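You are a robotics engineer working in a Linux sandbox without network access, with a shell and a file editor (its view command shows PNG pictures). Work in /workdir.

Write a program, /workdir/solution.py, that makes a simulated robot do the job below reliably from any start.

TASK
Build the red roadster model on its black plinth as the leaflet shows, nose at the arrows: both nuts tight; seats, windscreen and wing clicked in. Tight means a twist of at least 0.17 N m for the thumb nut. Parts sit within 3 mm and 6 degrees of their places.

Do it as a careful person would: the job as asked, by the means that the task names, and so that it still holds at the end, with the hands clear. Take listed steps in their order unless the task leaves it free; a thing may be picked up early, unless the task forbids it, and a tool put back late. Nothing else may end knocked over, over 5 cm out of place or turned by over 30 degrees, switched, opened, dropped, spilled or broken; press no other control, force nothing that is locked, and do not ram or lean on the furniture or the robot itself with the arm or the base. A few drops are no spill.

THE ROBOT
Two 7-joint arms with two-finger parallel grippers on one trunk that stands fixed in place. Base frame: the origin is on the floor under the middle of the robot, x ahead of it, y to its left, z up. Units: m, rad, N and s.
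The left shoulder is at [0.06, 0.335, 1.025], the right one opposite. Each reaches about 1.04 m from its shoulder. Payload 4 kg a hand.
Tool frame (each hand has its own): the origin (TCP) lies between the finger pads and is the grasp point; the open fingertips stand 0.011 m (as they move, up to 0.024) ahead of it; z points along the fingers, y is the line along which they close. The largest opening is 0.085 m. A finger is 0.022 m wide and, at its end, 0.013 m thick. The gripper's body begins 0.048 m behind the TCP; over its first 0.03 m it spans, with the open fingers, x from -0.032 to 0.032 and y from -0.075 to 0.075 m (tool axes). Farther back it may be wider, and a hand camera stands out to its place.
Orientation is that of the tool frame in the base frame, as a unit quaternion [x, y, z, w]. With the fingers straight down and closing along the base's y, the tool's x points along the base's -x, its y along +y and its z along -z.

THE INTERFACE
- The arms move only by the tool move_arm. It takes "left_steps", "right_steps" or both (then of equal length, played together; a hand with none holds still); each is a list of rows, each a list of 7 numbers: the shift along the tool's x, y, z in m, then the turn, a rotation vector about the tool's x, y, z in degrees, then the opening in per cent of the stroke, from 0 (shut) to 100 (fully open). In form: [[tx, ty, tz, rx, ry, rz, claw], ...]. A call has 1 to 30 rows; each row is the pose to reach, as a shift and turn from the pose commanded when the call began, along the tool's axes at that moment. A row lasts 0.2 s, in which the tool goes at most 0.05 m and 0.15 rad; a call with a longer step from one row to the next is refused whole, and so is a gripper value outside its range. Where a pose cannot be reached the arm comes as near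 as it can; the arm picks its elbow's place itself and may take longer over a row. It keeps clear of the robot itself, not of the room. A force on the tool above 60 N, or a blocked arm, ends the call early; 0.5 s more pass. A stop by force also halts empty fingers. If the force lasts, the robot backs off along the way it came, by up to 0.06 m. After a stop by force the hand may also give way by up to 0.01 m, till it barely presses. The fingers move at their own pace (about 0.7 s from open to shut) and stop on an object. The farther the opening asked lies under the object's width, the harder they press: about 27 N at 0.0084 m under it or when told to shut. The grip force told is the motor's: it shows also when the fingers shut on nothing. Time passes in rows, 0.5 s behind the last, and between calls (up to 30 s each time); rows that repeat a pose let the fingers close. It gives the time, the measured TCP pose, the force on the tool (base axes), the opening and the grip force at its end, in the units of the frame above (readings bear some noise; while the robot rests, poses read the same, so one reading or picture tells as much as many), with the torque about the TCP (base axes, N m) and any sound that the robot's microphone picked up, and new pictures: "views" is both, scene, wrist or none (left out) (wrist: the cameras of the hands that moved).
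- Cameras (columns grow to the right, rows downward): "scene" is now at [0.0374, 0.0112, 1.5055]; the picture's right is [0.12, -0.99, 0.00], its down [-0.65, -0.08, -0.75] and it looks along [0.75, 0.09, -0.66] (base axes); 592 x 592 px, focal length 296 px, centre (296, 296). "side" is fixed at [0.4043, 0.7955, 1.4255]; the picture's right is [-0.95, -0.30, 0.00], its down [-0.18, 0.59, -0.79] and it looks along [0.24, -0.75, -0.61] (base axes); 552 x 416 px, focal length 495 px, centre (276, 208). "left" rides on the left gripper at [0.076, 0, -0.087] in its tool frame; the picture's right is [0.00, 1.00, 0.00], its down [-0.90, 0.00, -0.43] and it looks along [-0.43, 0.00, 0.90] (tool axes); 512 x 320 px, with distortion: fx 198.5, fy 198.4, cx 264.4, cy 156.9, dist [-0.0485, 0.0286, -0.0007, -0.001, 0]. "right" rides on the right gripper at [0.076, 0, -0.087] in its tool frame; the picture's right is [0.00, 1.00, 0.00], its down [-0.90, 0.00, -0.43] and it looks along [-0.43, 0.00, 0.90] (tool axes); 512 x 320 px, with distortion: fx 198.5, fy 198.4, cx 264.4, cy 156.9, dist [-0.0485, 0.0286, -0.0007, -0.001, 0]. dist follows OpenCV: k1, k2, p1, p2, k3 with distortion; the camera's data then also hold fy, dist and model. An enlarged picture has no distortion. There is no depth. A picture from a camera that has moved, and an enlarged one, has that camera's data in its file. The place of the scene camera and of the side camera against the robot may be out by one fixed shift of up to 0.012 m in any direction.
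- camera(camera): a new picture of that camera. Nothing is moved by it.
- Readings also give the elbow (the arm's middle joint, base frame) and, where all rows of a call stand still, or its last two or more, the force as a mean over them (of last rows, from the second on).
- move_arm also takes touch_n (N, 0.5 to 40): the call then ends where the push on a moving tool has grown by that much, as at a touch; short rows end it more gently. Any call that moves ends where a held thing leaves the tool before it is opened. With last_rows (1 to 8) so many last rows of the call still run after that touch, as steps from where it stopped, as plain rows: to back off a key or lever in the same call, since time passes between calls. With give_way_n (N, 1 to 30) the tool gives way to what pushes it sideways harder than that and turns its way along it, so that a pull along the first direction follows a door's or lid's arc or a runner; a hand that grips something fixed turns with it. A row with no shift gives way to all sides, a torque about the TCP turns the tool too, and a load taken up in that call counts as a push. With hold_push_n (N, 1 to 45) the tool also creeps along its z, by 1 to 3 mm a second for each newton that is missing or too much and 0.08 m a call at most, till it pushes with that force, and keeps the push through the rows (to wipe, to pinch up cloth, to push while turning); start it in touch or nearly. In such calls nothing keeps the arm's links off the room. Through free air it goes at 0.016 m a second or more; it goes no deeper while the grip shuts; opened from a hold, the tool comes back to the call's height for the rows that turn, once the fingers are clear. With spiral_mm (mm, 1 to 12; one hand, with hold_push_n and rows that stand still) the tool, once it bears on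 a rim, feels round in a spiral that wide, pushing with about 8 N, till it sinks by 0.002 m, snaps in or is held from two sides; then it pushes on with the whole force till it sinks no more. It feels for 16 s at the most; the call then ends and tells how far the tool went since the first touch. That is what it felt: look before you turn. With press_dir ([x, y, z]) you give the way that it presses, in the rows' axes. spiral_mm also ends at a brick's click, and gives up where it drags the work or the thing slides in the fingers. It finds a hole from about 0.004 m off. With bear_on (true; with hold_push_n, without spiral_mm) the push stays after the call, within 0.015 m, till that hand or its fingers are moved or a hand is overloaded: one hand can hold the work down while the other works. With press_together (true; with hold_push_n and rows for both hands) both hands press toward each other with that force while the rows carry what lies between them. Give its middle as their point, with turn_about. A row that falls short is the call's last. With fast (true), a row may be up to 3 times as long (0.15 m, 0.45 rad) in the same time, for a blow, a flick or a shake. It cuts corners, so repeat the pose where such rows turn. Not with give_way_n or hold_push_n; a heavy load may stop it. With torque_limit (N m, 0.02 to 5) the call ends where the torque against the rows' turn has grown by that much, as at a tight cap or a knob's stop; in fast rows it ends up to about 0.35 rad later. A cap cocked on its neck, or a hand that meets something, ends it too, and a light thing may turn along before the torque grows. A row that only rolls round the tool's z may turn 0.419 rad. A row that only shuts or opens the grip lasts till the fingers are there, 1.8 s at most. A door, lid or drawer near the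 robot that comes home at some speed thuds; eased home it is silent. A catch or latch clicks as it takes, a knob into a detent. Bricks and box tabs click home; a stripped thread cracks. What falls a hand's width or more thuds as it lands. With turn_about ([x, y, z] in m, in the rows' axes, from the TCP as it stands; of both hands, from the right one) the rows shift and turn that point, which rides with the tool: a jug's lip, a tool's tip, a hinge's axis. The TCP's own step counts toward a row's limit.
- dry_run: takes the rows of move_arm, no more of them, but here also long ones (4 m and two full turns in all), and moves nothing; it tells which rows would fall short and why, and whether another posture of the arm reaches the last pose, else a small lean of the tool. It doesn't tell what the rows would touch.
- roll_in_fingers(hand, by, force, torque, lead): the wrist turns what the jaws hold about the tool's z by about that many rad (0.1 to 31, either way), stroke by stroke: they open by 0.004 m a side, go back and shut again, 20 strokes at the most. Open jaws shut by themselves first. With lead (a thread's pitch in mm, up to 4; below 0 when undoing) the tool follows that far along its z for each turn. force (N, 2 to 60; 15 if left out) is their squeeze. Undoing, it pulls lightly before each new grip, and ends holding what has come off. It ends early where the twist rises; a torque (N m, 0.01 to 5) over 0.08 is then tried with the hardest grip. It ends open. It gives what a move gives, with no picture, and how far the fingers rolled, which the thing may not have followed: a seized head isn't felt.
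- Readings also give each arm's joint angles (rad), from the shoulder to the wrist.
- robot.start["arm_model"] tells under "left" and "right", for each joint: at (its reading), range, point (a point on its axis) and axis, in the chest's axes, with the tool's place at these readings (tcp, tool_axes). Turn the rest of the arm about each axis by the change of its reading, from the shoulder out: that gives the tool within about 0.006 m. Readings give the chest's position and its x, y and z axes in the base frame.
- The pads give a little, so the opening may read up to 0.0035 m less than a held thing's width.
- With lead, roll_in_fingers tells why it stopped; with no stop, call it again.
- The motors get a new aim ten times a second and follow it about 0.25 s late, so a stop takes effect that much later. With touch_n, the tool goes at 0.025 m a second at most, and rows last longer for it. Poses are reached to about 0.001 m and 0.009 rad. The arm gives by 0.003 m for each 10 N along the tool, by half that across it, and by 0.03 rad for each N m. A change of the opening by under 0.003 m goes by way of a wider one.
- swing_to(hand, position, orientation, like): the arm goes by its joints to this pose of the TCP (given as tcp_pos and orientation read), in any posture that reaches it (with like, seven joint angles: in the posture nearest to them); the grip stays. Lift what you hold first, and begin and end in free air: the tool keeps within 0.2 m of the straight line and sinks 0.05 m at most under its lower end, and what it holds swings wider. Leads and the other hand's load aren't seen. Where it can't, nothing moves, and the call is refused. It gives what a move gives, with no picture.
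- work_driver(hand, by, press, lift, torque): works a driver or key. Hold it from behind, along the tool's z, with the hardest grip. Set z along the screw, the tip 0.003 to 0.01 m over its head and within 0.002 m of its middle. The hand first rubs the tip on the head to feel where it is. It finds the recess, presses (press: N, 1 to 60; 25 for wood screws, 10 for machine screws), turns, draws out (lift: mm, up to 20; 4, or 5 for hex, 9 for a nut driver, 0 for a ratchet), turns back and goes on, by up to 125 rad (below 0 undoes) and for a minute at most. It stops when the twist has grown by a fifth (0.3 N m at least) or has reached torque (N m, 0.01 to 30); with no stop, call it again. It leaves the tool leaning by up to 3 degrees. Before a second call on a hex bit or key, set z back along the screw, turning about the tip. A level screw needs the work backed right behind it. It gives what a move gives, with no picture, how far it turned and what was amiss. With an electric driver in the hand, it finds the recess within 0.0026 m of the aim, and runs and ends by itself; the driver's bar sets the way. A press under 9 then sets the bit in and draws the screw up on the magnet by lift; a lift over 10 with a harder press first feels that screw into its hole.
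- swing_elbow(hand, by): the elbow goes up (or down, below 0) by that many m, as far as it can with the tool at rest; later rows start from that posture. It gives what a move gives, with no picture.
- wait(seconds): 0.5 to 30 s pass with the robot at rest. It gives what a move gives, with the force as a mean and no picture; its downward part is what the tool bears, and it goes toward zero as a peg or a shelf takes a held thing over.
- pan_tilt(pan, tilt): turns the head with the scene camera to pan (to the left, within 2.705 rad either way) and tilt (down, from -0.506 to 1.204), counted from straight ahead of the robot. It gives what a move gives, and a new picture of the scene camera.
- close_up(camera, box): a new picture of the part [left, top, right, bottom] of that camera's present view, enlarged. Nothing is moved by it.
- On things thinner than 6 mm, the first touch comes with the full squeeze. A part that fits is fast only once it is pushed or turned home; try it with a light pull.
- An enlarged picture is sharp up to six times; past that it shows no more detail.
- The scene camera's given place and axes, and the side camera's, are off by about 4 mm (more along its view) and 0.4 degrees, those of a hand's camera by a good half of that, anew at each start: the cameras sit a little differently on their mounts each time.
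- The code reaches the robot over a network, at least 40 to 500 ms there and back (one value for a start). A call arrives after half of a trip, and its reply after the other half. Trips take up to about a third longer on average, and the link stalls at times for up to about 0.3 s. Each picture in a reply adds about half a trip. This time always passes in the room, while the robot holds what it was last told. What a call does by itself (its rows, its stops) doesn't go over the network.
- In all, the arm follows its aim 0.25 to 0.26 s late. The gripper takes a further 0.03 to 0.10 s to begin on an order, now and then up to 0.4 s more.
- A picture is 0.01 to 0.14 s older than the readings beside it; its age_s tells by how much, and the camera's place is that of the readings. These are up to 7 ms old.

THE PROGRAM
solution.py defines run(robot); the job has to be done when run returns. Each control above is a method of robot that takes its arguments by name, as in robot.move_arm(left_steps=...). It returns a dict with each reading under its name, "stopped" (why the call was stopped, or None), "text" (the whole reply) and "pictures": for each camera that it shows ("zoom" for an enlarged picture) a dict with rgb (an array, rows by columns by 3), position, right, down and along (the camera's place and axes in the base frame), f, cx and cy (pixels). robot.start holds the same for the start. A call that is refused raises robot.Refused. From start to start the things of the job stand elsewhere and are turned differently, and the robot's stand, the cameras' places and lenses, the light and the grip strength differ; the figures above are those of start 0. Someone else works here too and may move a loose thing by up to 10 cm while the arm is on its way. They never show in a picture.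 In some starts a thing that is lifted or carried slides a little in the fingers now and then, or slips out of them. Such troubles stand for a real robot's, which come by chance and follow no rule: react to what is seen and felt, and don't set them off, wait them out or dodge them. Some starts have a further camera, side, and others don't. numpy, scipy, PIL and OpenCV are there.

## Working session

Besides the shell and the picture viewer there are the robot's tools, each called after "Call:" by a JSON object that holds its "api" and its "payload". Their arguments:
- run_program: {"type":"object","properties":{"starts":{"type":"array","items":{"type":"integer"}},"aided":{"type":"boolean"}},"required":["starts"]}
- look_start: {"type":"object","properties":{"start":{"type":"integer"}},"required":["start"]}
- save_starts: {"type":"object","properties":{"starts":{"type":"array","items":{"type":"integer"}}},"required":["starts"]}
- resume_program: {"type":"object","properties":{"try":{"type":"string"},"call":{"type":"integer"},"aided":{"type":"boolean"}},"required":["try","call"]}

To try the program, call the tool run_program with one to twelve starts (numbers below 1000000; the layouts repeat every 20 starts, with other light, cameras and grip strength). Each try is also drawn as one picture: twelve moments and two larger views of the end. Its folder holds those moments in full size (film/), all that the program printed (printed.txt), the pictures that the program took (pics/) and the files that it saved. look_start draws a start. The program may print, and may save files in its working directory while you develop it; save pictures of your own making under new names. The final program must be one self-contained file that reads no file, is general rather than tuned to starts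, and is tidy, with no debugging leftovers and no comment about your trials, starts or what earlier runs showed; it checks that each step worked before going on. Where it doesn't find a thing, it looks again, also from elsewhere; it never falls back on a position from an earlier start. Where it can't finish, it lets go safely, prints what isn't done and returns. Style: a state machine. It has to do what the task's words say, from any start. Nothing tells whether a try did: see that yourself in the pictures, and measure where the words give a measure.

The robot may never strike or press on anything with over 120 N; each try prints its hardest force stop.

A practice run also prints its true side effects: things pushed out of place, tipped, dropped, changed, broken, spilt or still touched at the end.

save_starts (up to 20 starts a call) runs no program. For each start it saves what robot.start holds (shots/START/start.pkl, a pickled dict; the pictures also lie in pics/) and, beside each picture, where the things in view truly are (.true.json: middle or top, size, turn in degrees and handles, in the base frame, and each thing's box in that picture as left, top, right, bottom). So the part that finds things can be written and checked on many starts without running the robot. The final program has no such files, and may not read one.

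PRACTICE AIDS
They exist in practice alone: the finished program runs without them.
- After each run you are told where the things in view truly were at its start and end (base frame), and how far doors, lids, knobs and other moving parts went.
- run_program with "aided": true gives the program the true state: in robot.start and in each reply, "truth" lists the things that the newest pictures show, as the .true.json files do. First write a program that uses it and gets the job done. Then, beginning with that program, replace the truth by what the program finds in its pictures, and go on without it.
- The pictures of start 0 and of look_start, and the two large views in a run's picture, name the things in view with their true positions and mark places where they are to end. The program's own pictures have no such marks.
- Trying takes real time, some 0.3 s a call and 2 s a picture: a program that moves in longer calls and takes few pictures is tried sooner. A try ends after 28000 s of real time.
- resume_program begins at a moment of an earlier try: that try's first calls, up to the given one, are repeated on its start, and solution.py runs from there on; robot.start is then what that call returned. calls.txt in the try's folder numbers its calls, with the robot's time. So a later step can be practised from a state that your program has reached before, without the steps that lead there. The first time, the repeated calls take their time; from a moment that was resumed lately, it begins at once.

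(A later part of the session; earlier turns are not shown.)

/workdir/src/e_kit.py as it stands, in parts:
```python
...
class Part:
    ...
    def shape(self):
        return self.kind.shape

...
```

Call:
{"api": "run_program", "payload": {"starts": [120,121,122,123,124,125,126,127,128,129,130,131]}}

```text
start 120: the program ran to its end; ended at 1778 s after 648 calls; force stops 0; side effects: none; picture: runs/019_start120/film.png
truly, at the start (base frame, m): model floor pan middle [0.743, 0.04, 0.764], turned -90.0 degrees; model wheel set middle [0.606, 0.394, 0.77], turned -90.0 degrees; model wheel set middle [0.766, 0.394, 0.77], turned -90.0 degrees; model centre console middle [0.629, -0.21, 0.761], turned -90.0 degrees; model dashboard middle [0.733, -0.176, 0.769], turned -90.0 degrees; model bonnet middle [0.563, 0.29, 0.763], turned -90.0 degrees; model rear deck middle [0.656, 0.29, 0.763], turned -90.0 degrees; left model flank middle [0.836, 0.208, 0.773], turned -90.0 degrees; right model flank middle [0.838, -0.128, 0.773], turned -90.0 degrees; model roll hoop middle [0.746, 0.29, 0.768], turned -90.0 degrees; model seat middle [0.559, -0.185, 0.774], turned -90.0 degrees; model seat middle [0.559, -0.253, 0.774], turned -90.0 degrees; thumb nut middle [0.556, -0.32, 0.753], turned -90.0 degrees; thumb nut middle [0.618, -0.32, 0.753], turned -90.0 degrees; model windscreen middle [0.733, -0.246, 0.766], turned -90.0 degrees; model rear wing middle [0.733, -0.315, 0.765], turned -90.0 degrees
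truly, at the end (base frame, m): model floor pan middle [0.598, 0.04, 0.782], turned -90.0 degrees; model wheel set middle [0.599, 0.132, 0.782], turned -90.0 degrees; model wheel set middle [0.597, -0.048, 0.782], turned -90.0 degrees; model centre console middle [0.598, 0.033, 0.783], turned -90.0 degrees; model dashboard middle [0.598, 0.063, 0.791], turned -90.0 degrees; model bonnet middle [0.598, 0.13, 0.806], turned -90.0 degrees; model rear deck middle [0.598, -0.053, 0.806], turned -90.0 degrees; left model flank middle [0.551, 0.04, 0.795], turned -90.0 degrees; right model flank middle [0.645, 0.039, 0.795], turned -90.0 degrees; model roll hoop middle [0.598, -0.007, 0.821], turned -90.0 degrees; model seat middle [0.622, 0.021, 0.797], turned -90.0 degrees; model seat middle [0.574, 0.021, 0.797], turned -90.0 degrees; thumb nut middle [0.597, -0.027, 0.826], turned -77.0 degrees; thumb nut middle [0.597, 0.107, 0.826], turned -89.0 degrees; model windscreen middle [0.598, 0.06, 0.822], turned -91.0 degrees; model rear wing middle [0.598, -0.087, 0.822], turned -90.0 degrees
The roadster is built.
 ['floor pan/bring: it has left the fingers', "front nut/approach: it isn't where it was"] 3352s real

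start 121: the program ran to its end; ended at 1726 s after 718 calls; force stops 0; side effects: none; picture: runs/019_start121/film.png
truly, at the start (base frame, m): model floor pan middle [0.743, 0.04, 0.764], turned -90.0 degrees; model wheel set middle [0.606, 0.394, 0.77], turned -90.0 degrees; model wheel set middle [0.766, 0.394, 0.77], turned -90.0 degrees; model centre console middle [0.629, -0.21, 0.761], turned -90.0 degrees; model dashboard middle [0.733, -0.176, 0.769], turned -90.0 degrees; model bonnet middle [0.563, 0.29, 0.763], turned -90.0 degrees; model rear deck middle [0.656, 0.29, 0.763], turned -90.0 degrees; left model flank middle [0.836, 0.208, 0.773], turned -90.0 degrees; right model flank middle [0.838, -0.128, 0.773], turned -90.0 degrees; model roll hoop middle [0.746, 0.29, 0.768], turned -90.0 degrees; model seat middle [0.559, -0.185, 0.774], turned -90.0 degrees; model seat middle [0.559, -0.253, 0.774], turned -90.0 degrees; thumb nut middle [0.556, -0.32, 0.753], turned -90.0 degrees; thumb nut middle [0.618, -0.32, 0.753], turned -90.0 degrees; model windscreen middle [0.733, -0.246, 0.766], turned -90.0 degrees; model rear wing middle [0.733, -0.315, 0.765], turned -90.0 degrees
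truly, at the end (base frame, m): model floor pan middle [0.596, 0.041, 0.782], turned -90.0 degrees; model wheel set middle [0.597, 0.133, 0.782], turned -90.0 degrees; model wheel set middle [0.596, -0.047, 0.782], turned -90.0 degrees; model centre console middle [0.596, 0.033, 0.783], turned -90.0 degrees; model dashboard middle [0.596, 0.064, 0.791], turned -90.0 degrees; model bonnet middle [0.597, 0.131, 0.806], turned -91.0 degrees; model rear deck middle [0.596, -0.052, 0.806], turned -91.0 degrees; left model flank middle [0.549, 0.041, 0.795], turned -90.0 degrees; right model flank middle [0.643, 0.041, 0.795], turned -90.0 degrees; model roll hoop middle [0.596, -0.006, 0.821], turned -90.0 degrees; model seat middle [0.62, 0.021, 0.797], turned -90.0 degrees; model seat middle [0.572, 0.022, 0.797], turned -90.0 degrees; thumb nut middle [0.596, 0.108, 0.826], turned -76.0 degrees; thumb nut middle [0.596, -0.026, 0.826], turned -79.0 degrees; model windscreen middle [0.596, 0.061, 0.822], turned -90.0 degrees; model rear wing middle [0.596, -0.086, 0.822], turned -90.0 degrees
The roadster is built.
 ['rear wheel set/bring: it has left the fingers', "rear wheel set/approach: it isn't where it was", "left flank/release: it hasn't gone into its seat", "left flank/pass_on: the other hand can't take it over"] 3547s real

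start 122: the program ran to its end; ended at 1657 s after 592 calls; force stops 0; side effects: none; picture: runs/019_start122/film.png
truly, at the start (base frame, m): model floor pan middle [0.743, 0.04, 0.764], turned -90.0 degrees; model wheel set middle [0.606, 0.394, 0.77], turned -90.0 degrees; model wheel set middle [0.766, 0.394, 0.77], turned -90.0 degrees; model centre console middle [0.629, -0.21, 0.761], turned -90.0 degrees; model dashboard middle [0.733, -0.176, 0.769], turned -90.0 degrees; model bonnet middle [0.563, 0.29, 0.763], turned -90.0 degrees; model rear deck middle [0.656, 0.29, 0.763], turned -90.0 degrees; left model flank middle [0.836, 0.208, 0.773], turned -90.0 degrees; right model flank middle [0.838, -0.128, 0.773], turned -90.0 degrees; model roll hoop middle [0.746, 0.29, 0.768], turned -90.0 degrees; model seat middle [0.559, -0.185, 0.774], turned -90.0 degrees; model seat middle [0.559, -0.253, 0.774], turned -90.0 degrees; thumb nut middle [0.556, -0.32, 0.753], turned -90.0 degrees; thumb nut middle [0.618, -0.32, 0.753], turned -90.0 degrees; model windscreen middle [0.733, -0.246, 0.766], turned -90.0 degrees; model rear wing middle [0.733, -0.315, 0.765], turned -90.0 degrees
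truly, at the end (base frame, m): model floor pan middle [0.598, 0.041, 0.782], turned -90.0 degrees; model wheel set middle [0.598, 0.133, 0.782], turned -90.0 degrees; model wheel set middle [0.597, -0.047, 0.782], turned -90.0 degrees; model centre console middle [0.598, 0.034, 0.783], turned -90.0 degrees; model dashboard middle [0.598, 0.065, 0.791], turned -90.0 degrees; model bonnet middle [0.598, 0.131, 0.806], turned -90.0 degrees; model rear deck middle [0.597, -0.052, 0.806], turned -90.0 degrees; left model flank middle [0.551, 0.041, 0.795], turned -90.0 degrees; right model flank middle [0.645, 0.041, 0.795], turned -90.0 degrees; model roll hoop middle [0.598, -0.006, 0.821], turned -90.0 degrees; model seat middle [0.574, 0.022, 0.797], turned -90.0 degrees; model seat middle [0.621, 0.022, 0.797], turned -90.0 degrees; thumb nut middle [0.597, -0.026, 0.826], turned -90.0 degrees; thumb nut middle [0.597, 0.108, 0.826], turned -92.0 degrees; model windscreen middle [0.598, 0.061, 0.822], turned -90.0 degrees; model rear wing middle [0.597, -0.086, 0.822], turned -90.0 degrees
The roadster is built.
 [] 3218s real

start 123: the program ran to its end; ended at 1606 s after 622 calls; force stops 0; side effects: none; picture: runs/019_start123/film.png
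truly, at the start (base frame, m): model floor pan middle [0.743, 0.04, 0.764], turned -90.0 degrees; model wheel set middle [0.606, 0.394, 0.77], turned -90.0 degrees; model wheel set middle [0.766, 0.394, 0.77], turned -90.0 degrees; model centre console middle [0.629, -0.21, 0.761], turned -90.0 degrees; model dashboard middle [0.733, -0.176, 0.769], turned -90.0 degrees; model bonnet middle [0.563, 0.29, 0.763], turned -90.0 degrees; model rear deck middle [0.656, 0.29, 0.763], turned -90.0 degrees; left model flank middle [0.836, 0.208, 0.773], turned -90.0 degrees; right model flank middle [0.838, -0.128, 0.773], turned -90.0 degrees; model roll hoop middle [0.746, 0.29, 0.768], turned -90.0 degrees; model seat middle [0.559, -0.185, 0.774], turned -90.0 degrees; model seat middle [0.559, -0.253, 0.774], turned -90.0 degrees; thumb nut middle [0.556, -0.32, 0.753], turned -90.0 degrees; thumb nut middle [0.618, -0.32, 0.753], turned -90.0 degrees; model windscreen middle [0.733, -0.246, 0.766], turned -90.0 degrees; model rear wing middle [0.733, -0.315, 0.765], turned -90.0 degrees
truly, at the end (base frame, m): model floor pan middle [0.596, 0.041, 0.782], turned -90.0 degrees; model wheel set middle [0.595, 0.133, 0.782], turned -90.0 degrees; model wheel set middle [0.595, -0.047, 0.782], turned -90.0 degrees; model centre console middle [0.596, 0.034, 0.783], turned -90.0 degrees; model dashboard middle [0.595, 0.065, 0.791], turned -90.0 degrees; model bonnet middle [0.596, 0.131, 0.806], turned -90.0 degrees; model rear deck middle [0.595, -0.052, 0.806], turned -90.0 degrees; left model flank middle [0.548, 0.042, 0.795], turned -90.0 degrees; right model flank middle [0.643, 0.041, 0.795], turned -90.0 degrees; model roll hoop middle [0.596, -0.006,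 0.821], turned -90.0 degrees; model seat middle [0.572, 0.022, 0.797], turned -90.0 degrees; model seat middle [0.62, 0.022, 0.797], turned -90.0 degrees; thumb nut middle [0.596, -0.026, 0.826], turned -78.0 degrees; thumb nut middle [0.596, 0.108, 0.826], turned -75.0 degrees; model windscreen middle [0.595, 0.061, 0.822], turned -90.0 degrees; model rear wing middle [0.595, -0.086, 0.822], turned -90.0 degrees
The roadster is built.
 ["rear deck/approach: it isn't where it was"] 3204s real

start 124: the program ran to its end; ended at 1753 s after 679 calls; force stops 0; side effects: none; picture: runs/019_start124/film.png
truly, at the start (base frame, m): model floor pan middle [0.743, 0.04, 0.764], turned -90.0 degrees; model wheel set middle [0.606, 0.394, 0.77], turned -90.0 degrees; model wheel set middle [0.766, 0.394, 0.77], turned -90.0 degrees; model centre console middle [0.629, -0.21, 0.761], turned -90.0 degrees; model dashboard middle [0.733, -0.176, 0.769], turned -90.0 degrees; model bonnet middle [0.563, 0.29, 0.763], turned -90.0 degrees; model rear deck middle [0.656, 0.29, 0.763], turned -90.0 degrees; left model flank middle [0.836, 0.208, 0.773], turned -90.0 degrees; right model flank middle [0.838, -0.128, 0.773], turned -90.0 degrees; model roll hoop middle [0.746, 0.29, 0.768], turned -90.0 degrees; model seat middle [0.559, -0.185, 0.774], turned -90.0 degrees; model seat middle [0.559, -0.253, 0.774], turned -90.0 degrees; thumb nut middle [0.556, -0.32, 0.753], turned -90.0 degrees; thumb nut middle [0.618, -0.32, 0.753], turned -90.0 degrees; model windscreen middle [0.733, -0.246, 0.766], turned -90.0 degrees; model rear wing middle [0.733, -0.315, 0.765], turned -90.0 degrees
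truly, at the end (base frame, m): model floor pan middle [0.597, 0.039, 0.782], turned -90.0 degrees; model wheel set middle [0.596, 0.131, 0.782], turned -90.0 degrees; model wheel set middle [0.596, -0.049, 0.782], turned -90.0 degrees; model centre console middle [0.596, 0.032, 0.783], turned -90.0 degrees; model dashboard middle [0.597, 0.063, 0.791], turned -90.0 degrees; model bonnet middle [0.597, 0.128, 0.806], turned -90.0 degrees; model rear deck middle [0.596, -0.054, 0.806], turned -90.0 degrees; left model flank middle [0.55, 0.039, 0.795], turned -90.0 degrees; right model flank middle [0.643, 0.039, 0.795], turned -90.0 degrees; model roll hoop middle [0.596, -0.008, 0.821], turned -89.0 degrees; model seat middle [0.621, 0.02, 0.797], turned -90.0 degrees; model seat middle [0.573, 0.02, 0.797], turned -90.0 degrees; thumb nut middle [0.597, -0.028, 0.826], turned -76.0 degrees; thumb nut middle [0.597, 0.106, 0.826], turned -70.0 degrees; model windscreen middle [0.597, 0.059, 0.822], turned -89.0 degrees; model rear wing middle [0.597, -0.088, 0.822], turned -90.0 degrees
The roadster is built.
 ["floor pan/approach: it isn't where it was", 'roll hoop/bring: it has left the fingers'] 3473s real

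start 125: the program ran to its end; ended at 1610 s after 620 calls; force stops 0; side effects: none; picture: runs/019_start125/film.png
truly, at the start (base frame, m): model floor pan middle [0.743, 0.04, 0.764], turned -90.0 degrees; model wheel set middle [0.606, 0.394, 0.77], turned -90.0 degrees; model wheel set middle [0.766, 0.394, 0.77], turned -90.0 degrees; model centre console middle [0.629, -0.21, 0.761], turned -90.0 degrees; model dashboard middle [0.733, -0.176, 0.769], turned -90.0 degrees; model bonnet middle [0.563, 0.29, 0.763], turned -90.0 degrees; model rear deck middle [0.656, 0.29, 0.763], turned -90.0 degrees; left model flank middle [0.836, 0.208, 0.773], turned -90.0 degrees; right model flank middle [0.838, -0.128, 0.773], turned -90.0 degrees; model roll hoop middle [0.746, 0.29, 0.768], turned -90.0 degrees; model seat middle [0.559, -0.185, 0.774], turned -90.0 degrees; model seat middle [0.559, -0.253, 0.774], turned -90.0 degrees; thumb nut middle [0.556, -0.32, 0.753], turned -90.0 degrees; thumb nut middle [0.618, -0.32, 0.753], turned -90.0 degrees; model windscreen middle [0.733, -0.246, 0.766], turned -90.0 degrees; model rear wing middle [0.733, -0.315, 0.765], turned -90.0 degrees
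truly, at the end (base frame, m): model floor pan middle [0.597, 0.041, 0.782], turned -90.0 degrees; model wheel set middle [0.598, 0.133, 0.782], turned -90.0 degrees; model wheel set middle [0.597, -0.047, 0.782], turned -90.0 degrees; model centre console middle [0.597, 0.033, 0.783], turned -90.0 degrees; model dashboard middle [0.597, 0.064, 0.791], turned -90.0 degrees; model bonnet middle [0.598, 0.131, 0.806], turned -90.0 degrees; model rear deck middle [0.596, -0.053, 0.806], turned -90.0 degrees; left model flank middle [0.55, 0.042, 0.795], turned -90.0 degrees; right model flank middle [0.644, 0.04, 0.795], turned -90.0 degrees; model roll hoop middle [0.596, -0.007, 0.821], turned -90.0 degrees; model seat middle [0.621, 0.021, 0.797], turned -90.0 degrees; model seat middle [0.573, 0.021, 0.797], turned -90.0 degrees; thumb nut middle [0.597, -0.027, 0.826], turned -92.0 degrees; thumb nut middle [0.597, 0.107, 0.826], turned -75.0 degrees; model windscreen middle [0.597, 0.061, 0.822], turned -90.0 degrees; model rear wing middle [0.596, -0.087, 0.822], turned -90.0 degrees
The roadster is built.
 ["left flank/release: it hasn't gone into its seat"] 3275s real

start 126: the program ran to its end; ended at 1472 s after 592 calls; force stops 0; side effects: none; picture: runs/019_start126/film.png
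truly, at the start (base frame, m): model floor pan middle [0.743, 0.04, 0.764], turned -90.0 degrees; model wheel set middle [0.606, 0.394, 0.77], turned -90.0 degrees; model wheel set middle [0.766, 0.394, 0.77], turned -90.0 degrees; model centre console middle [0.629, -0.21, 0.761], turned -90.0 degrees; model dashboard middle [0.733, -0.176, 0.769], turned -90.0 degrees; model bonnet middle [0.563, 0.29, 0.763], turned -90.0 degrees; model rear deck middle [0.656, 0.29, 0.763], turned -90.0 degrees; left model flank middle [0.836, 0.208, 0.773], turned -90.0 degrees; right model flank middle [0.838, -0.128, 0.773], turned -90.0 degrees; model roll hoop middle [0.746, 0.29, 0.768], turned -90.0 degrees; model seat middle [0.559, -0.185, 0.774], turned -90.0 degrees; model seat middle [0.559, -0.253, 0.774], turned -90.0 degrees; thumb nut middle [0.556, -0.32, 0.753], turned -90.0 degrees; thumb nut middle [0.618, -0.32, 0.753], turned -90.0 degrees; model windscreen middle [0.733, -0.246, 0.766], turned -90.0 degrees; model rear wing middle [0.733, -0.315, 0.765], turned -90.0 degrees
truly, at the end (base frame, m): model floor pan middle [0.597, 0.041, 0.782], turned -90.0 degrees; model wheel set middle [0.598, -0.047, 0.782], turned -90.0 degrees; model wheel set middle [0.597, 0.133, 0.782], turned -90.0 degrees; model centre console middle [0.598, 0.033, 0.783], turned -90.0 degrees; model dashboard middle [0.597, 0.064, 0.791], turned -90.0 degrees; model bonnet middle [0.597, 0.131, 0.806], turned -90.0 degrees; model rear deck middle [0.597, -0.052, 0.806], turned -90.0 degrees; left model flank middle [0.55, 0.041, 0.795], turned -90.0 degrees; right model flank middle [0.645, 0.041, 0.795], turned -90.0 degrees; model roll hoop middle [0.597, -0.006, 0.821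], turned -89.0 degrees; model seat middle [0.621, 0.022, 0.797], turned -89.0 degrees; model seat middle [0.573, 0.021, 0.797], turned -90.0 degrees; thumb nut middle [0.597, -0.027, 0.826], turned -77.0 degrees; thumb nut middle [0.597, 0.107, 0.826], turned -74.0 degrees; model windscreen middle [0.597, 0.061, 0.822], turned -90.0 degrees; model rear wing middle [0.597, -0.086, 0.822], turned -90.0 degrees
The roadster is built.
 [] 3012s real

start 127: the program ran to its end; ended at 1994 s after 711 calls; force stops 0; side effects: none; picture: runs/019_start127/film.png
truly, at the start (base frame, m): model floor pan middle [0.743, 0.04, 0.764], turned -90.0 degrees; model wheel set middle [0.606, 0.394, 0.77], turned -90.0 degrees; model wheel set middle [0.766, 0.394, 0.77], turned -90.0 degrees; model centre console middle [0.629, -0.21, 0.761], turned -90.0 degrees; model dashboard middle [0.733, -0.176, 0.769], turned -90.0 degrees; model bonnet middle [0.563, 0.29, 0.763], turned -90.0 degrees; model rear deck middle [0.656, 0.29, 0.763], turned -90.0 degrees; left model flank middle [0.836, 0.208, 0.773], turned -90.0 degrees; right model flank middle [0.838, -0.128, 0.773], turned -90.0 degrees; model roll hoop middle [0.746, 0.29, 0.768], turned -90.0 degrees; model seat middle [0.559, -0.185, 0.774], turned -90.0 degrees; model seat middle [0.559, -0.253, 0.774], turned -90.0 degrees; thumb nut middle [0.556, -0.32, 0.753], turned -90.0 degrees; thumb nut middle [0.618, -0.32, 0.753], turned -90.0 degrees; model windscreen middle [0.733, -0.246, 0.766], turned -90.0 degrees; model rear wing middle [0.733, -0.315, 0.765], turned -90.0 degrees
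truly, at the end (base frame, m): model floor pan middle [0.597, 0.04, 0.782], turned -90.0 degrees; model wheel set middle [0.596, 0.132, 0.782], turned -90.0 degrees; model wheel set middle [0.598, -0.048, 0.782], turned -90.0 degrees; model centre console middle [0.597, 0.033, 0.783], turned -90.0 degrees; model dashboard middle [0.597, 0.063, 0.791], turned -90.0 degrees; model bonnet middle [0.596, 0.13, 0.806], turned -90.0 degrees; model rear deck middle [0.597, -0.053, 0.806], turned -90.0 degrees; left model flank middle [0.55, 0.04, 0.795], turned -90.0 degrees; right model flank middle [0.644, 0.041, 0.795], turned -90.0 degrees; model roll hoop middle [0.601, 0.318, 0.75], turned 179.0 degrees; model seat middle [0.621, 0.021, 0.797], turned -90.0 degrees; model seat middle [0.573, 0.021, 0.797], turned -89.0 degrees; thumb nut middle [0.597, -0.027, 0.826], turned -78.0 degrees; thumb nut middle [0.597, 0.107, 0.826], turned -76.0 degrees; model windscreen middle [0.597, 0.06, 0.822], turned -90.0 degrees; model rear wing middle [0.597, -0.087, 0.822], turned -90.0 degrees
Not done: roll hoop
 ['roll hoop/bring: it has left the fingers', 'roll hoop/choose: there is no room for the fingers', 'roll hoop/choose: there is no room for the fingers', 'roll hoop/choose: there is no room for the fingers', 'roll hoop/choose: there is no room for the fingers', 'roll hoop/choose: there is no room for the fingers'] 9368s real

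start 128: the program ran to its end; ended at 1706 s after 631 calls; force stops 0; side effects: none; picture: runs/019_start128/film.png
truly, at the start (base frame, m): model floor pan middle [0.743, 0.04, 0.764], turned -90.0 degrees; model wheel set middle [0.606, 0.394, 0.77], turned -90.0 degrees; model wheel set middle [0.766, 0.394, 0.77], turned -90.0 degrees; model centre console middle [0.629, -0.21, 0.761], turned -90.0 degrees; model dashboard middle [0.733, -0.176, 0.769], turned -90.0 degrees; model bonnet middle [0.563, 0.29, 0.763], turned -90.0 degrees; model rear deck middle [0.656, 0.29, 0.763], turned -90.0 degrees; left model flank middle [0.836, 0.208, 0.773], turned -90.0 degrees; right model flank middle [0.838, -0.128, 0.773], turned -90.0 degrees; model roll hoop middle [0.746, 0.29, 0.768], turned -90.0 degrees; model seat middle [0.559, -0.185, 0.774], turned -90.0 degrees; model seat middle [0.559, -0.253, 0.774], turned -90.0 degrees; thumb nut middle [0.556, -0.32, 0.753], turned -90.0 degrees; thumb nut middle [0.618, -0.32, 0.753], turned -90.0 degrees; model windscreen middle [0.733, -0.246, 0.766], turned -90.0 degrees; model rear wing middle [0.733, -0.315, 0.765], turned -90.0 degrees
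truly, at the end (base frame, m): model floor pan middle [0.596, 0.041, 0.782], turned -90.0 degrees; model wheel set middle [0.596, 0.133, 0.782], turned -89.0 degrees; model wheel set middle [0.597, -0.046, 0.782], turned -90.0 degrees; model centre console middle [0.596, 0.034, 0.783], turned -90.0 degrees; model dashboard middle [0.596, 0.065, 0.791], turned -90.0 degrees; model bonnet middle [0.596, 0.131, 0.806], turned -90.0 degrees; model rear deck middle [0.596, -0.052, 0.806], turned -90.0 degrees; left model flank middle [0.549, 0.041, 0.795], turned -90.0 degrees; right model flank middle [0.643, 0.042, 0.795], turned -90.0 degrees; model roll hoop middle [0.746, 0.29, 0.768], turned -90.0 degrees; model seat middle [0.62, 0.022, 0.797], turned -90.0 degrees; model seat middle [0.572, 0.022, 0.797], turned -90.0 degrees; thumb nut middle [0.597, -0.026, 0.826], turned -74.0 degrees; thumb nut middle [0.596, 0.108, 0.826], turned -84.0 degrees; model windscreen middle [0.732, -0.246, 0.766], turned -90.0 degrees; model rear wing middle [0.733, -0.315, 0.765], turned -90.0 degrees
Not done: windscreen, wing, roll hoop
 ["centre console/release: it hasn't gone into its seat", "centre console/release: it hasn't gone into its seat", 'windscreen/pick: it has left the fingers', 'windscreen/approach: it lies otherwise than planned', 'windscreen/choose: there is no room for the fingers', 'windscreen/choose: there is no room for the fingers'] 3788s real

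start 129: the program ran to its end; ended at 1578 s after 596 calls; force stops 0; side effects: none; picture: runs/019_start129/film.png
truly, at the start (base frame, m): model floor pan middle [0.743, 0.04, 0.764], turned -90.0 degrees; model wheel set middle [0.606, 0.394, 0.77], turned -90.0 degrees; model wheel set middle [0.766, 0.394, 0.77], turned -90.0 degrees; model centre console middle [0.629, -0.21, 0.761], turned -90.0 degrees; model dashboard middle [0.733, -0.176, 0.769], turned -90.0 degrees; model bonnet middle [0.563, 0.29, 0.763], turned -90.0 degrees; model rear deck middle [0.656, 0.29, 0.763], turned -90.0 degrees; left model flank middle [0.836, 0.208, 0.773], turned -90.0 degrees; right model flank middle [0.838, -0.128, 0.773], turned -90.0 degrees; model roll hoop middle [0.746, 0.29, 0.768], turned -90.0 degrees; model seat middle [0.559, -0.185, 0.774], turned -90.0 degrees; model seat middle [0.559, -0.253, 0.774], turned -90.0 degrees; thumb nut middle [0.556, -0.32, 0.753], turned -90.0 degrees; thumb nut middle [0.618, -0.32, 0.753], turned -90.0 degrees; model windscreen middle [0.733, -0.246, 0.766], turned -90.0 degrees; model rear wing middle [0.733, -0.315, 0.765], turned -90.0 degrees
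truly, at the end (base frame, m): model floor pan middle [0.598, 0.041, 0.782], turned -90.0 degrees; model wheel set middle [0.599, 0.133, 0.782], turned -90.0 degrees; model wheel set middle [0.597, -0.047, 0.782], turned -90.0 degrees; model centre console middle [0.597, 0.034, 0.783], turned -91.0 degrees; model dashboard middle [0.597, 0.065, 0.791], turned -90.0 degrees; model bonnet middle [0.598, 0.131, 0.806], turned -90.0 degrees; model rear deck middle [0.597, -0.052, 0.806], turned -90.0 degrees; left model flank middle [0.551, 0.042, 0.795], turned -90.0 degrees; right model flank middle [0.645, 0.041, 0.795], turned -90.0 degrees; model roll hoop middle [0.598, -0.006, 0.821], turned -90.0 degrees; model seat middle [0.621, 0.022, 0.797], turned -90.0 degrees; model seat middle [0.573, 0.022, 0.797], turned -90.0 degrees; thumb nut middle [0.598, -0.027, 0.826], turned -94.0 degrees; thumb nut middle [0.598, 0.107, 0.826], turned -76.0 degrees; model windscreen middle [0.597, 0.061, 0.822], turned -89.0 degrees; model rear wing middle [0.597, -0.086, 0.822], turned -90.0 degrees
The roadster is built.
 [] 3068s real

start 130: the program ran to its end; ended at 1646 s after 695 calls; force stops 0; side effects: none; picture: runs/019_start130/film.png
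truly, at the start (base frame, m): model floor pan middle [0.743, 0.04, 0.764], turned -90.0 degrees; model wheel set middle [0.606, 0.394, 0.77], turned -90.0 degrees; model wheel set middle [0.766, 0.394, 0.77], turned -90.0 degrees; model centre console middle [0.629, -0.21, 0.761], turned -90.0 degrees; model dashboard middle [0.733, -0.176, 0.769], turned -90.0 degrees; model bonnet middle [0.563, 0.29, 0.763], turned -90.0 degrees; model rear deck middle [0.656, 0.29, 0.763], turned -90.0 degrees; left model flank middle [0.836, 0.208, 0.773], turned -90.0 degrees; right model flank middle [0.838, -0.128, 0.773], turned -90.0 degrees; model roll hoop middle [0.746, 0.29, 0.768], turned -90.0 degrees; model seat middle [0.559, -0.185, 0.774], turned -90.0 degrees; model seat middle [0.559, -0.253, 0.774], turned -90.0 degrees; thumb nut middle [0.556, -0.32, 0.753], turned -90.0 degrees; thumb nut middle [0.618, -0.32, 0.753], turned -90.0 degrees; model windscreen middle [0.733, -0.246, 0.766], turned -90.0 degrees; model rear wing middle [0.733, -0.315, 0.765], turned -90.0 degrees
truly, at the end (base frame, m): model floor pan middle [0.598, 0.04, 0.782], turned -90.0 degrees; model wheel set middle [0.598, -0.048, 0.782], turned -91.0 degrees; model wheel set middle [0.598, 0.132, 0.782], turned -90.0 degrees; model centre console middle [0.598, 0.033, 0.783], turned -90.0 degrees; model dashboard middle [0.598, 0.064, 0.791], turned -90.0 degrees; model bonnet middle [0.598, 0.13, 0.806], turned -90.0 degrees; model rear deck middle [0.598, -0.053, 0.806], turned -90.0 degrees; left model flank middle [0.551, 0.04, 0.795], turned -90.0 degrees; right model flank middle [0.645, 0.04, 0.795], turned -90.0 degrees; model roll hoop middle [0.598, -0.007, 0.821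], turned -89.0 degrees; model seat middle [0.574, 0.021, 0.797], turned -90.0 degrees; model seat middle [0.622, 0.021, 0.797], turned -90.0 degrees; thumb nut middle [0.598, 0.107, 0.826], turned -75.0 degrees; thumb nut middle [0.598, -0.027, 0.826], turned -79.0 degrees; model windscreen middle [0.598, 0.06, 0.822], turned -89.0 degrees; model rear wing middle [0.598, -0.087, 0.822], turned -90.0 degrees
The roadster is built.
 ['rear wheel set/pick: it has left the fingers', 'left flank/bring: it has left the fingers'] 3259s real

start 131: the program ran to its end; ended at 1665 s after 602 calls; force stops 0; side effects: none; picture: runs/019_start131/film.png
truly, at the start (base frame, m): model floor pan middle [0.743, 0.04, 0.764], turned -90.0 degrees; model wheel set middle [0.606, 0.394, 0.77], turned -90.0 degrees; model wheel set middle [0.766, 0.394, 0.77], turned -90.0 degrees; model centre console middle [0.629, -0.21, 0.761], turned -90.0 degrees; model dashboard middle [0.733, -0.176, 0.769], turned -90.0 degrees; model bonnet middle [0.563, 0.29, 0.763], turned -90.0 degrees; model rear deck middle [0.656, 0.29, 0.763], turned -90.0 degrees; left model flank middle [0.836, 0.208, 0.773], turned -90.0 degrees; right model flank middle [0.838, -0.128, 0.773], turned -90.0 degrees; model roll hoop middle [0.746, 0.29, 0.768], turned -90.0 degrees; model seat middle [0.559, -0.185, 0.774], turned -90.0 degrees; model seat middle [0.559, -0.253, 0.774], turned -90.0 degrees; thumb nut middle [0.556, -0.32, 0.753], turned -90.0 degrees; thumb nut middle [0.618, -0.32, 0.753], turned -90.0 degrees; model windscreen middle [0.733, -0.246, 0.766], turned -90.0 degrees; model rear wing middle [0.733, -0.315, 0.765], turned -90.0 degrees
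truly, at the end (base frame, m): model floor pan middle [0.598, 0.041, 0.782], turned -90.0 degrees; model wheel set middle [0.599, -0.047, 0.782], turned -90.0 degrees; model wheel set middle [0.597, 0.133, 0.782], turned -89.0 degrees; model centre console middle [0.598, 0.033, 0.783], turned -89.0 degrees; model dashboard middle [0.598, 0.064, 0.791], turned -90.0 degrees; model bonnet middle [0.598, 0.131, 0.806], turned -90.0 degrees; model rear deck middle [0.599, -0.052, 0.806], turned -89.0 degrees; left model flank middle [0.551, 0.04, 0.795], turned -89.0 degrees; right model flank middle [0.645, 0.041, 0.795], turned -90.0 degrees; model roll hoop middle [0.599, -0.006, 0.821], turned -89.0 degrees; model seat middle [0.574, 0.021, 0.797], turned -90.0 degrees; model seat middle [0.622, 0.022, 0.797], turned -90.0 degrees; thumb nut middle [0.598, -0.027, 0.826], turned -87.0 degrees; thumb nut middle [0.598, 0.107, 0.826], turned -76.0 degrees; model windscreen middle [0.598, 0.061, 0.822], turned -90.0 degrees; model rear wing middle [0.599, -0.086, 0.822], turned -90.0 degrees
The roadster is built.
 [] 3279s real
```

```bash
cd /workdir; awk '/^== windscreen/{p=1} p' runs/019_start128/log.txt | cut -c1-200 | head -70
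```

```text
== windscreen -> APPROACH 2717s real
   grasp right cost 2.48 (-8.0, 0, 14) play 5.5 cant -11.5 lean [31.  0. -0.] [37.  0. -0.]
 > approach #525 0s 2717s real
   .#526 l  [ 459.4  465.5 1026.3] F [-0.5 -0.6  0. ] M [0.02, -0.01, -0.02] open 85.2  J[-21, 17, -3, 90, 1, 73, 98]
   .#527 r  [ 633.9 -183.6  868.7] F [ 0.   1.3 -0.4] M [0.0, 0.02, 0.0] open 85.2  J[65, 52, 52, 102, 4, 19, -70]
   .#530 r  [ 734.1 -288.   838.2] F [-0.3  0.2  0.2] M [0.02, -0.01, 0.0] open 85.2  J[-14, 67, -14, 41, -18, 78, 12]
  f111_windscreen_approach windscreen 0.83/719 moved [-0.42  1.16  0.67  0.19  0.14 -0.02]
  f112_windscreen_approach windscreen 0.25/663 moved [13.02  0.4   0.24  0.1   1.3   0.3 ]
 > pick #532 0s 2756s real
   .#533 r  [ 733.5 -287.9  838.8] F [ 0.6 -0.3 -0.2] M [-0.01, -0.01, 0.0] open 10.2  J[-14, 66, -14, 41, -18, 78, 13]
    #534 r touch_n=6 [ 733.3 -261.9  792.9] F [ 1.3 -0.1  0. ] M [-0.01, 0.02, 0.02] open 10.2  
    #535 r  [ 733.4 -258.1  794.8] F [0.9 3.7 1.5] M [0.19, 0.02, -0.07] open 2.2  
    #536 r touch_n=20 [ 733.5 -259.3  817.2] F [ 0.2 -0.6 -0.3] M [-0.03, -0.02, 0.03] open 0.0  stopped in row 9 (right hand): the held thing left the tool; the commanded pose is now the measured one
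windscreen: it has left the fingers
 > recover #536 1358s 2766s real
   .#537 r  [ 733.5 -259.4  817.1] F [ 0.2  0.8 -1.1] M [-0.01, 0.0, 0.01] open 3.8  J[-12, 67, -14, 44, -19, 74, 12]
    #538 r touch_n=8 [ 732.7 -277.1  847.2] F [-0.6  0.3 -1. ] M [0.03, 0.0, 0.0] open 3.8  
   .#539 r  [ 733.4 -287.5  865.4] F [-0.5 -0.1 -0.4] M [0.01, 0.0, -0.03] open 3.8  J[-14, 65, -13, 40, -18, 81, 11]
   .#540 r  [ 733.3 -287.4  865.7] F [0.4 0.2 0.1] M [-0.03, -0.01, 0.0] open 85.2  J[-14, 65, -13, 40, -18, 81, 11]
== windscreen -> SEARCH 2769s real
 > search #540 1364s 2769s real
   .#541 r  [ 460.3 -464.7 1026. ] F [-0.2  0.5  0.5] M [-0.02, -0.01, 0.01] open 85.2  J[-36, 18, -23, 90, 8, 73, 91]
  f113_windscreen_search roll hoop 0.63/155 moved [ 0.81 -0.02  0.    0.03 -2.29  0.9 ]
  stock: missing [] changed [('windscreen', [733.0, -246.0, 766.0], 90)]
   .#545 r  [ 680.1 -251.7  913.4] F [0.4 0.  0.5] M [-0.03, -0.02, 0.0] open 85.2  J[4, 40, -5, 76, 5, 51, -3]
   .#550 r  [ 600.8 -218.1  849.2] F [-0.5  0.4  0.2] M [0.01, 0.04, -0.01] open 85.2  J[65, 54, 53, 129, -2, -26, -52]
  f114_windscreen_search windscreen 0.00/0 moved [ 0. -0.  0. -0. -0.  0.]
  f115_windscreen_search windscreen 0.69/772 moved [ 731.51 -235.48  761.18   63.14   63.39  -72.84]
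== windscreen -> APPROACH 3066s real
   grasp right cost 2.31 (-7.5, -32, 13.2) play 10.0 cant 0.0 lean [-45.  -0.   0.] [127.   1.  -0.]
 > approach #554 0s 3066s real
   .#555 r  [ 641.2 -342.7  850.9] F [-0.1 -0.1  0.3] M [0.03, -0.04, -0.01] open 85.2  J[-5, 51, 32, 105, 85, -73, -36]
    #558 r  [ 694.2 -201.3  894.2] F [ 0.5  0.1 -0.7] M [-0.01, -0.03, 0.01] open 85.2  right hand out of reach, approached as far as the arm can: row 21 (row 21: joint 7 at its end (1 is at the shoul
  f116_windscreen_approach windscreen 0.65/695 moved [ 1.63  0.53 -0.55 -0.25 -7.05 -0.02]
  f117_windscreen_approach windscreen 0.31/819 moved [-0.96  0.73  0.3  -0.2   3.03 -0.23]
windscreen: it lies otherwise than planned
 > recover #560 0s 3106s real
windscreen: there is no room for the fingers
 > recover #560 0s 3119s real
== windscreen -> SEARCH 3119s real
 > search #560 0s 3119s real
   .#561 r  [ 458.9 -466.3 1023.7] F [ 1.1 -0.5  0.1] M [0.0, 0.0, 0.02] open 85.2  J[31, 46, 99, 92, 134, -95, -33]
    #562 r position=[0.4593, -0.4652, 1.025] orientation=[0.766044443118978, 0.6427876096865393, 3.935938943670992e-17, 4.6906693763513654e-17] like=[-0.534, 0.307, -0.274, 1.574, 0.084, 1.272, 1.642]
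  stock: missing [] changed [('windscreen', [733.0, -246.0, 766.0], 90)]
   .#566 r  [ 680.8 -250.9  915.6] F [ 0.1 -0.4 -0.7] M [-0.04, -0.02, -0.01] open 85.2  J[8, 39, 1, 76, -2, 51, 2]
   .#571 r  [ 600.8 -217.3  849.2] F [0.3 0.7 0.3] M [0.03, 0.01, 0.01] open 85.2  J[63, 51, 49, 128, -9, -26, -43]
  f118_windscreen_search windscreen 0.00/0 moved [ 0. -0.  0. -0. -0.  0.]
  f119_windscreen_search windscreen 0.68/772 moved [ 731.99 -235.75  760.84   63.07   63.05  -72.8 ]
windscreen: there is no room for the fingers
 > recover #575 0s 3324s real
== windscreen -> SEARCH 3324s real
 > search #575 0s 3324s real
   .#576 r  [ 458.5 -464.7 1024.1] F [ 1.2 -0.2  0. ] M [-0.02, -0.01, -0.01] open 85.2  J[-5, 17, 19, 91, -6, 73, 105]
  f120_windscreen_search roll hoop 0.64/155 moved [ 0.76 -0.11  0.    0.03 -2.14  0.84]
  stock: missing [] changed [('windscreen', [733.0, -246.0, 766.0], 90)]
   .#580 r  [ 680.2 -253.6  915.4] F [-0.5  0.2 -0.2] M [-0.01, 0.02, 0.01] open 85.2  J[22, 41, 28, 77, -24, 53, 17]
   .#585 r  [ 600.6 -216.6  848.4] F [-0.6  0.2  0. ] M [-0.01, 0.02, 0.05] open 85.2  J[47, 44, 25, 128, -36, -35, -9]
  f121_windscreen_search windscreen 0.00/0 moved [ 0. -0.  0. -0. -0.  0.]
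  f122_windscreen_search windscreen 0.68/774 moved [ 731.92 -236.48  760.73   61.56   61.64  -73.82]
windscreen: there is no room for the fingers
 > recover #589 0s 3448s real
== windscreen -> SEARCH 3448s real
 > search #589 0s 3448s real
   .#590 r  [ 459.3 -465.5 1024.9] F [0.  1.  0.4] M [-0.02, -0.01, -0.02] open 85.2  J[16, 21, 50, 92, -16, 75, 116]
  stock: missing [] changed [('windscreen', [733.0, -246.0, 766.0], 90)]
   .#594 r  [ 681.8 -253.2  915.6] F [ 0.2  0.3 -0.9] M [0.01, 0.04, 0.03] open 85.2  J[35, 48, 55, 77, -47, 63, 32]
   .#599 r  [ 599.8 -216.3  847.8] F [-0.9  0.1 -0.5] M [-0.02, -0.01, 0.03] open 85.2  J[33, 42, 6, 128, -45, -44, 6]
  f123_windscreen_search windscreen 0.00/0 moved [ 0. -0.  0. -0. -0.  0.]
  f124_windscreen_search windscreen 0.67/773 moved [ 731.68 -235.68  761.14   63.     63.11  -72.98]
== windscreen -> APPROACH 3605s real
```

```bash
cd /workdir; awk '/^== roll hoop/{p=1} p' runs/019_start127/log.txt | cut -c1-200 | head -60
```

```text
== roll hoop -> APPROACH 2807s real
   grasp left cost 0.13 (0, 23.5, -14) play 10.0 cant 0 lean [-0. -0.  0.] [-0.  0.  0.]
 > approach #549 0s 2807s real
   .#550 r  [ 455.8 -463.6 1025.1] F [-0.1  0.4  0. ] M [-0.03, 0.0, -0.01] open 85.5  J[-41, 19, -30, 91, 10, 73, 90]
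   .#551 l  [686.3 409.6 847.8] F [ 0.3 -0.1  0.1] M [0.01, -0.02, 0.01] open 85.2  J[-23, 60, 16, 72, -70, 78, 131]
   .#554 l  [721.8 290.3 848.5] F [ 0.3 -0.9 -0.3] M [0.0, -0.01, 0.0] open 85.2  J[19, 64, 48, 48, -42, 82, 15]
  f114_roll_hoop_approach roll hoop 0.69/283 moved [-0.29 -1.08 -0.04  0.09  0.03 -0.17]
 > pick #555 0s 2829s real
   .#556 l  [723.5 289.2 848.9] F [ 0.3  0.6 -0.3] M [0.0, -0.01, -0.01] open 15.3  J[19, 64, 48, 47, -42, 82, 15]
    #557 l touch_n=6 [723.3 288.3 795.3] F [ 0.4 -1.1  0.1] M [0.01, 0.05, 0.01] open 15.3  
   .#558 l  [723.4 288.8 795.5] F [0.2 1.1 0.8] M [0.02, -0.01, -0.02] open 4.7  J[19, 67, 48, 50, -44, 76, 17]
    #559 l touch_n=20 [723.4 288.7 819.9] F [ 0.4  0.4 -0.6] M [-0.01, 0.01, 0.02] open 4.7  
 > bring #559 1512s 2837s real
    #560 l  [690.7 220.9 904.9] F [ 0.2 -2.8  0.2] M [0.29, -0.02, 0.02] open 0.0  stopped in row 10 (left hand): the held thing left the tool; the commanded pose is now the measured one 
roll hoop: it has left the fingers
 > recover #560 1514s 2840s real
   .#561 l  [691.6 223.6 904.4] F [-0.3  0.6  0.3] M [-0.01, 0.0, -0.01] open 4.0  J[27, 58, 50, 51, -41, 85, 10]
    #562 l touch_n=8 [691.3 223.3 940. ] F [ 1.   0.  -0.5] M [-0.02, -0.02, -0.01] open 4.0  
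   .#563 l  [690.8 221.1 960.3] F [ 1.  -0.3  0. ] M [-0.03, -0.01, -0.04] open 4.0  J[25, 55, 50, 44, -39, 92, 7]
   .#564 l  [690.8 221.1 960. ] F [ 0.3  0.3 -0.3] M [0.0, 0.0, 0.01] open 85.3  J[25, 55, 50, 44, -39, 92, 7]
== roll hoop -> SEARCH 2844s real
 > search #564 1521s 2844s real
   .#565 l  [ 459.4  467.4 1023.8] F [-0.7 -0.3 -0.1] M [-0.01, -0.02, -0.01] open 85.3  J[7, 18, 36, 92, -11, 73, 111]
  stock: missing ['roll hoop'] changed []
   .#572 l  [662.3 229.7 916.9] F [0.4 0.4 0.5] M [0.0, 0.01, -0.04] open 85.3  J[33, 42, 44, 81, -37, 56, 27]
   .#577 l  [597.5 289.3 848.1] F [ 0.7  0.2 -0.6] M [0.0, -0.01, -0.03] open 85.3  J[-2, 42, 17, 129, -126, 56, 162]
  f115_roll_hoop_search roll hoop 0.00/0 moved [ 0.  0.  0. -0.  0.  0.]
  f116_roll_hoop_search roll hoop 0.00/0 moved [0. 0. 0. 0. 0. 0.]
   .#582 l  [795.4 215.8 905.4] F [0.2 0.5 0.2] M [0.01, 0.01, 0.02] open 85.3  J[30, 57, 53, 61, -54, 58, 29]
   .#587 l  [783.  305.7 846.9] F [-0.1  0.4  0. ] M [0.01, -0.03, -0.02] open 85.3  J[-7, 59, 19, 77, -89, 61, 123]
  f117_roll_hoop_search roll hoop 0.00/0 moved [ 0.  0.  0. -0.  0.  0.]
  f118_roll_hoop_search roll hoop 0.52/348 moved [900.17 173.3  765.02   2.32 -15.33   3.32]
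roll hoop: there is no room for the fingers
 > recover #591 0s 3995s real
== roll hoop -> SEARCH 3995s real
 > search #591 0s 3995s real
   .#592 l  [ 459.9  466.6 1024.4] F [-0.5  0.3 -0.2] M [0.01, -0.02, -0.03] open 85.3  J[13, 20, 45, 92, -14, 74, 114]
  stock: missing ['roll hoop'] changed []
   .#599 l  [795.9 215.  905.4] F [ 0.   0.8 -0.3] M [0.02, -0.03, -0.01] open 85.3  J[29, 56, 49, 61, -51, 56, 28]
   .#604 l  [783.5 308.3 849.2] F [ 0.7 -0.4 -0.5] M [-0.01, 0.01, -0.03] open 85.3  J[-10, 58, 14, 76, -85, 58, 122]
  f119_roll_hoop_search roll hoop 0.00/0 moved [ 0.  0.  0. -0.  0.  0.]
  f120_roll_hoop_search roll hoop 0.59/391 moved [ 900.87  159.79  765.39   23.57    4.88 -174.93]
roll hoop: there is no room for the fingers
 > recover #608 0s 4719s real
== roll hoop -> SEARCH 4719s real
 > search #608 0s 4719s real
   .#609 l  [ 459.6  466.9 1026.7] F [-0.9  0.2 -0.1] M [0.01, 0.02, 0.01] open 85.3  J[10, 19, 39, 91, -12, 75, 112]
  stock: missing ['roll hoop'] changed []
   .#616 l  [794.7 215.7 904.3] F [ 0.1 -0.6 -0.2] M [-0.01, -0.03, 0.01] open 85.3  J[27, 55, 44, 61, -45, 54, 25]
   .#621 l  [783.9 305.7 847.6] F [0.  0.7 0.8] M [-0.01, 0.0, 0.02] open 85.3  J[-14, 58, 6, 76, -80, 53, 121]
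  f121_roll_hoop_search roll hoop 0.00/0 moved [ 0.  0.  0. -0.  0.  0.]
  f122_roll_hoop_search roll hoop 0.58/395 moved [898.37 209.83 764.16  15.13 -15.18   5.17]
roll hoop: there is no room for the fingers
 > recover #625 0s 5439s real
== roll hoop -> SEARCH 5439s real
 > search #625 0s 5439s real
   .#626 l  [ 458.4  463.7 1025.5] F [ 0.1  0.6 -0.2] M [-0.02, 0.02, 0.01] open 85.3  J[2, 17, 28, 92, -8, 73, 107]
  stock: missing ['roll hoop'] changed []
   .#633 l  [797.6 219.4 906.7] F [-0.3  0.2  0.6] M [-0.02, -0.03, 0.0] open 85.3  J[23, 53, 36, 60, -38, 52, 21]
   .#638 l  [783.  305.  847.4] F [ 0.4 -0.6  0.2] M [0.01, -0.02, 0.02] open 85.3  J[-21, 58, -8, 76, -69, 45, 119]
```

```bash
cd /workdir; python3 - <<'EOF'
import cv2,numpy as np
def row(fs,h):
    ims=[cv2.imread(f) for f in fs]; return np.hstack([cv2.resize(i,(int(h*i.shape[1]/i.shape[0]),h),interpolation=cv2.INTER_AREA) for i in ims])
a=row([f'runs/019_start128/f115_windscreen_search_{k}.jpg' for k in (0,1)],480)
b=row([f'runs/019_start127/f120_roll_hoop_search_{k}.jpg' for k in (0,1)],480)
w=max(a.shape[1],b.shape[1]); pad=lambda i: cv2.copyMakeBorder(i,0,0,0,w-i.shape[1],0)
cv2.imwrite('/tmp/o.png',np.vstack([pad(a),pad(b)]))
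EOF
awk '/^== roll hoop/{p=1} p' runs/019_start127/log.txt | grep -E "^  f|^   .#[0-9]+ l  \[[5-9]" | cut -c1-100 | tail -40
```

```text
    #560 l  [690.7 220.9 904.9] F [ 0.2 -2.8  0.2] M [0.29, -0.02, 0.02] open 0.0  stopped in row 10
   .#561 l  [691.6 223.6 904.4] F [-0.3  0.6  0.3] M [-0.01, 0.0, -0.01] open 4.0  J[27, 58, 50, 51,
   .#563 l  [690.8 221.1 960.3] F [ 1.  -0.3  0. ] M [-0.03, -0.01, -0.04] open 4.0  J[25, 55, 50, 4
   .#564 l  [690.8 221.1 960. ] F [ 0.3  0.3 -0.3] M [0.0, 0.0, 0.01] open 85.3  J[25, 55, 50, 44, -
   .#572 l  [662.3 229.7 916.9] F [0.4 0.4 0.5] M [0.0, 0.01, -0.04] open 85.3  J[33, 42, 44, 81, -3
   .#577 l  [597.5 289.3 848.1] F [ 0.7  0.2 -0.6] M [0.0, -0.01, -0.03] open 85.3  J[-2, 42, 17, 12
  f115_roll_hoop_search roll hoop 0.00/0 moved [ 0.  0.  0. -0.  0.  0.]
  f116_roll_hoop_search roll hoop 0.00/0 moved [0. 0. 0. 0. 0. 0.]
   .#582 l  [795.4 215.8 905.4] F [0.2 0.5 0.2] M [0.01, 0.01, 0.02] open 85.3  J[30, 57, 53, 61, -5
   .#587 l  [783.  305.7 846.9] F [-0.1  0.4  0. ] M [0.01, -0.03, -0.02] open 85.3  J[-7, 59, 19, 7
  f117_roll_hoop_search roll hoop 0.00/0 moved [ 0.  0.  0. -0.  0.  0.]
  f118_roll_hoop_search roll hoop 0.52/348 moved [900.17 173.3  765.02   2.32 -15.33   3.32]
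   .#599 l  [795.9 215.  905.4] F [ 0.   0.8 -0.3] M [0.02, -0.03, -0.01] open 85.3  J[29, 56, 49, 6
   .#604 l  [783.5 308.3 849.2] F [ 0.7 -0.4 -0.5] M [-0.01, 0.01, -0.03] open 85.3  J[-10, 58, 14, 
  f119_roll_hoop_search roll hoop 0.00/0 moved [ 0.  0.  0. -0.  0.  0.]
  f120_roll_hoop_search roll hoop 0.59/391 moved [ 900.87  159.79  765.39   23.57    4.88 -174.93]
   .#616 l  [794.7 215.7 904.3] F [ 0.1 -0.6 -0.2] M [-0.01, -0.03, 0.01] open 85.3  J[27, 55, 44, 6
   .#621 l  [783.9 305.7 847.6] F [0.  0.7 0.8] M [-0.01, 0.0, 0.02] open 85.3  J[-14, 58, 6, 76, -8
  f121_roll_hoop_search roll hoop 0.00/0 moved [ 0.  0.  0. -0.  0.  0.]
  f122_roll_hoop_search roll hoop 0.58/395 moved [898.37 209.83 764.16  15.13 -15.18   5.17]
   .#633 l  [797.6 219.4 906.7] F [-0.3  0.2  0.6] M [-0.02, -0.03, 0.0] open 85.3  J[23, 53, 36, 60
   .#638 l  [783.  305.  847.4] F [ 0.4 -0.6  0.2] M [0.01, -0.02, 0.02] open 85.3  J[-21, 58, -8, 7
  f123_roll_hoop_search roll hoop 0.00/0 moved [ 0.  0.  0. -0.  0.  0.]
  f124_roll_hoop_search roll hoop 0.60/442 moved [902.59 156.97 760.84  19.73 -14.14   5.63]
   .#650 l  [795.6 216.2 902.9] F [-0.4  0.7 -0.1] M [0.04, 0.01, -0.02] open 85.3  J[19, 51, 25, 61
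   .#655 l  [782.7 308.5 850.3] F [-0.2 -0.2  0.3] M [-0.01, 0.03, 0.0] open 85.3  J[-31, 62, -28, 7
  f125_roll_hoop_search roll hoop 0.00/0 moved [ 0.  0.  0. -0.  0.  0.]
  f126_roll_hoop_search roll hoop 0.58/387 moved [900.79 160.07 765.39   2.16 -15.11   3.52]
   .#667 l  [796.9 217.4 905.3] F [ 0.4 -0.4 -0.4] M [0.0, -0.02, -0.03] open 85.3  J[12, 50, 8, 59,
   .#672 l  [781.1 306.5 847.4] F [ 0.6 -0.3  0.3] M [-0.03, 0.01, 0.01] open 85.3  J[-39, 68, -47, 
  f127_roll_hoop_search roll hoop 0.00/0 moved [ 0.  0.  0. -0.  0.  0.]
  f128_roll_hoop_search roll hoop 0.56/443 moved [902.55 182.52 754.65  29.89 -14.15   6.95]
   .#684 l  [796.6 219.8 905.1] F [-0.3  0.1 -0.6] M [0.0, 0.01, 0.03] open 85.3  J[4, 51, -10, 60, 
   .#689 l  [782.  307.1 848.6] F [0.2 0.1 0.4] M [-0.04, 0.01, -0.01] open 85.3  J[-43, 74, -60, 75
  f129_roll_hoop_search roll hoop 0.00/0 moved [ 0.  0.  0. -0.  0.  0.]
  f130_roll_hoop_search roll hoop 0.57/391 moved [900.35 173.39 764.96   4.89 -15.22   3.82]
   .#701 l  [795.4 218.1 907.6] F [ 0.9 -0.4  0.2] M [0.01, 0.0, -0.01] open 85.3  J[-3, 53, -27, 59
   .#706 l  [783.7 305.4 846.8] F [-0.3 -0.5 -0.4] M [0.02, 0.01, 0.0] open 85.3  J[-45, 79, -69, 75
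  f131_roll_hoop_search roll hoop 0.00/0 moved [ 0.  0.  0. -0.  0.  0.]
  f132_roll_hoop_search roll hoop 0.56/387 moved [900.47 172.94 765.12   7.82 -15.45   4.16]
```

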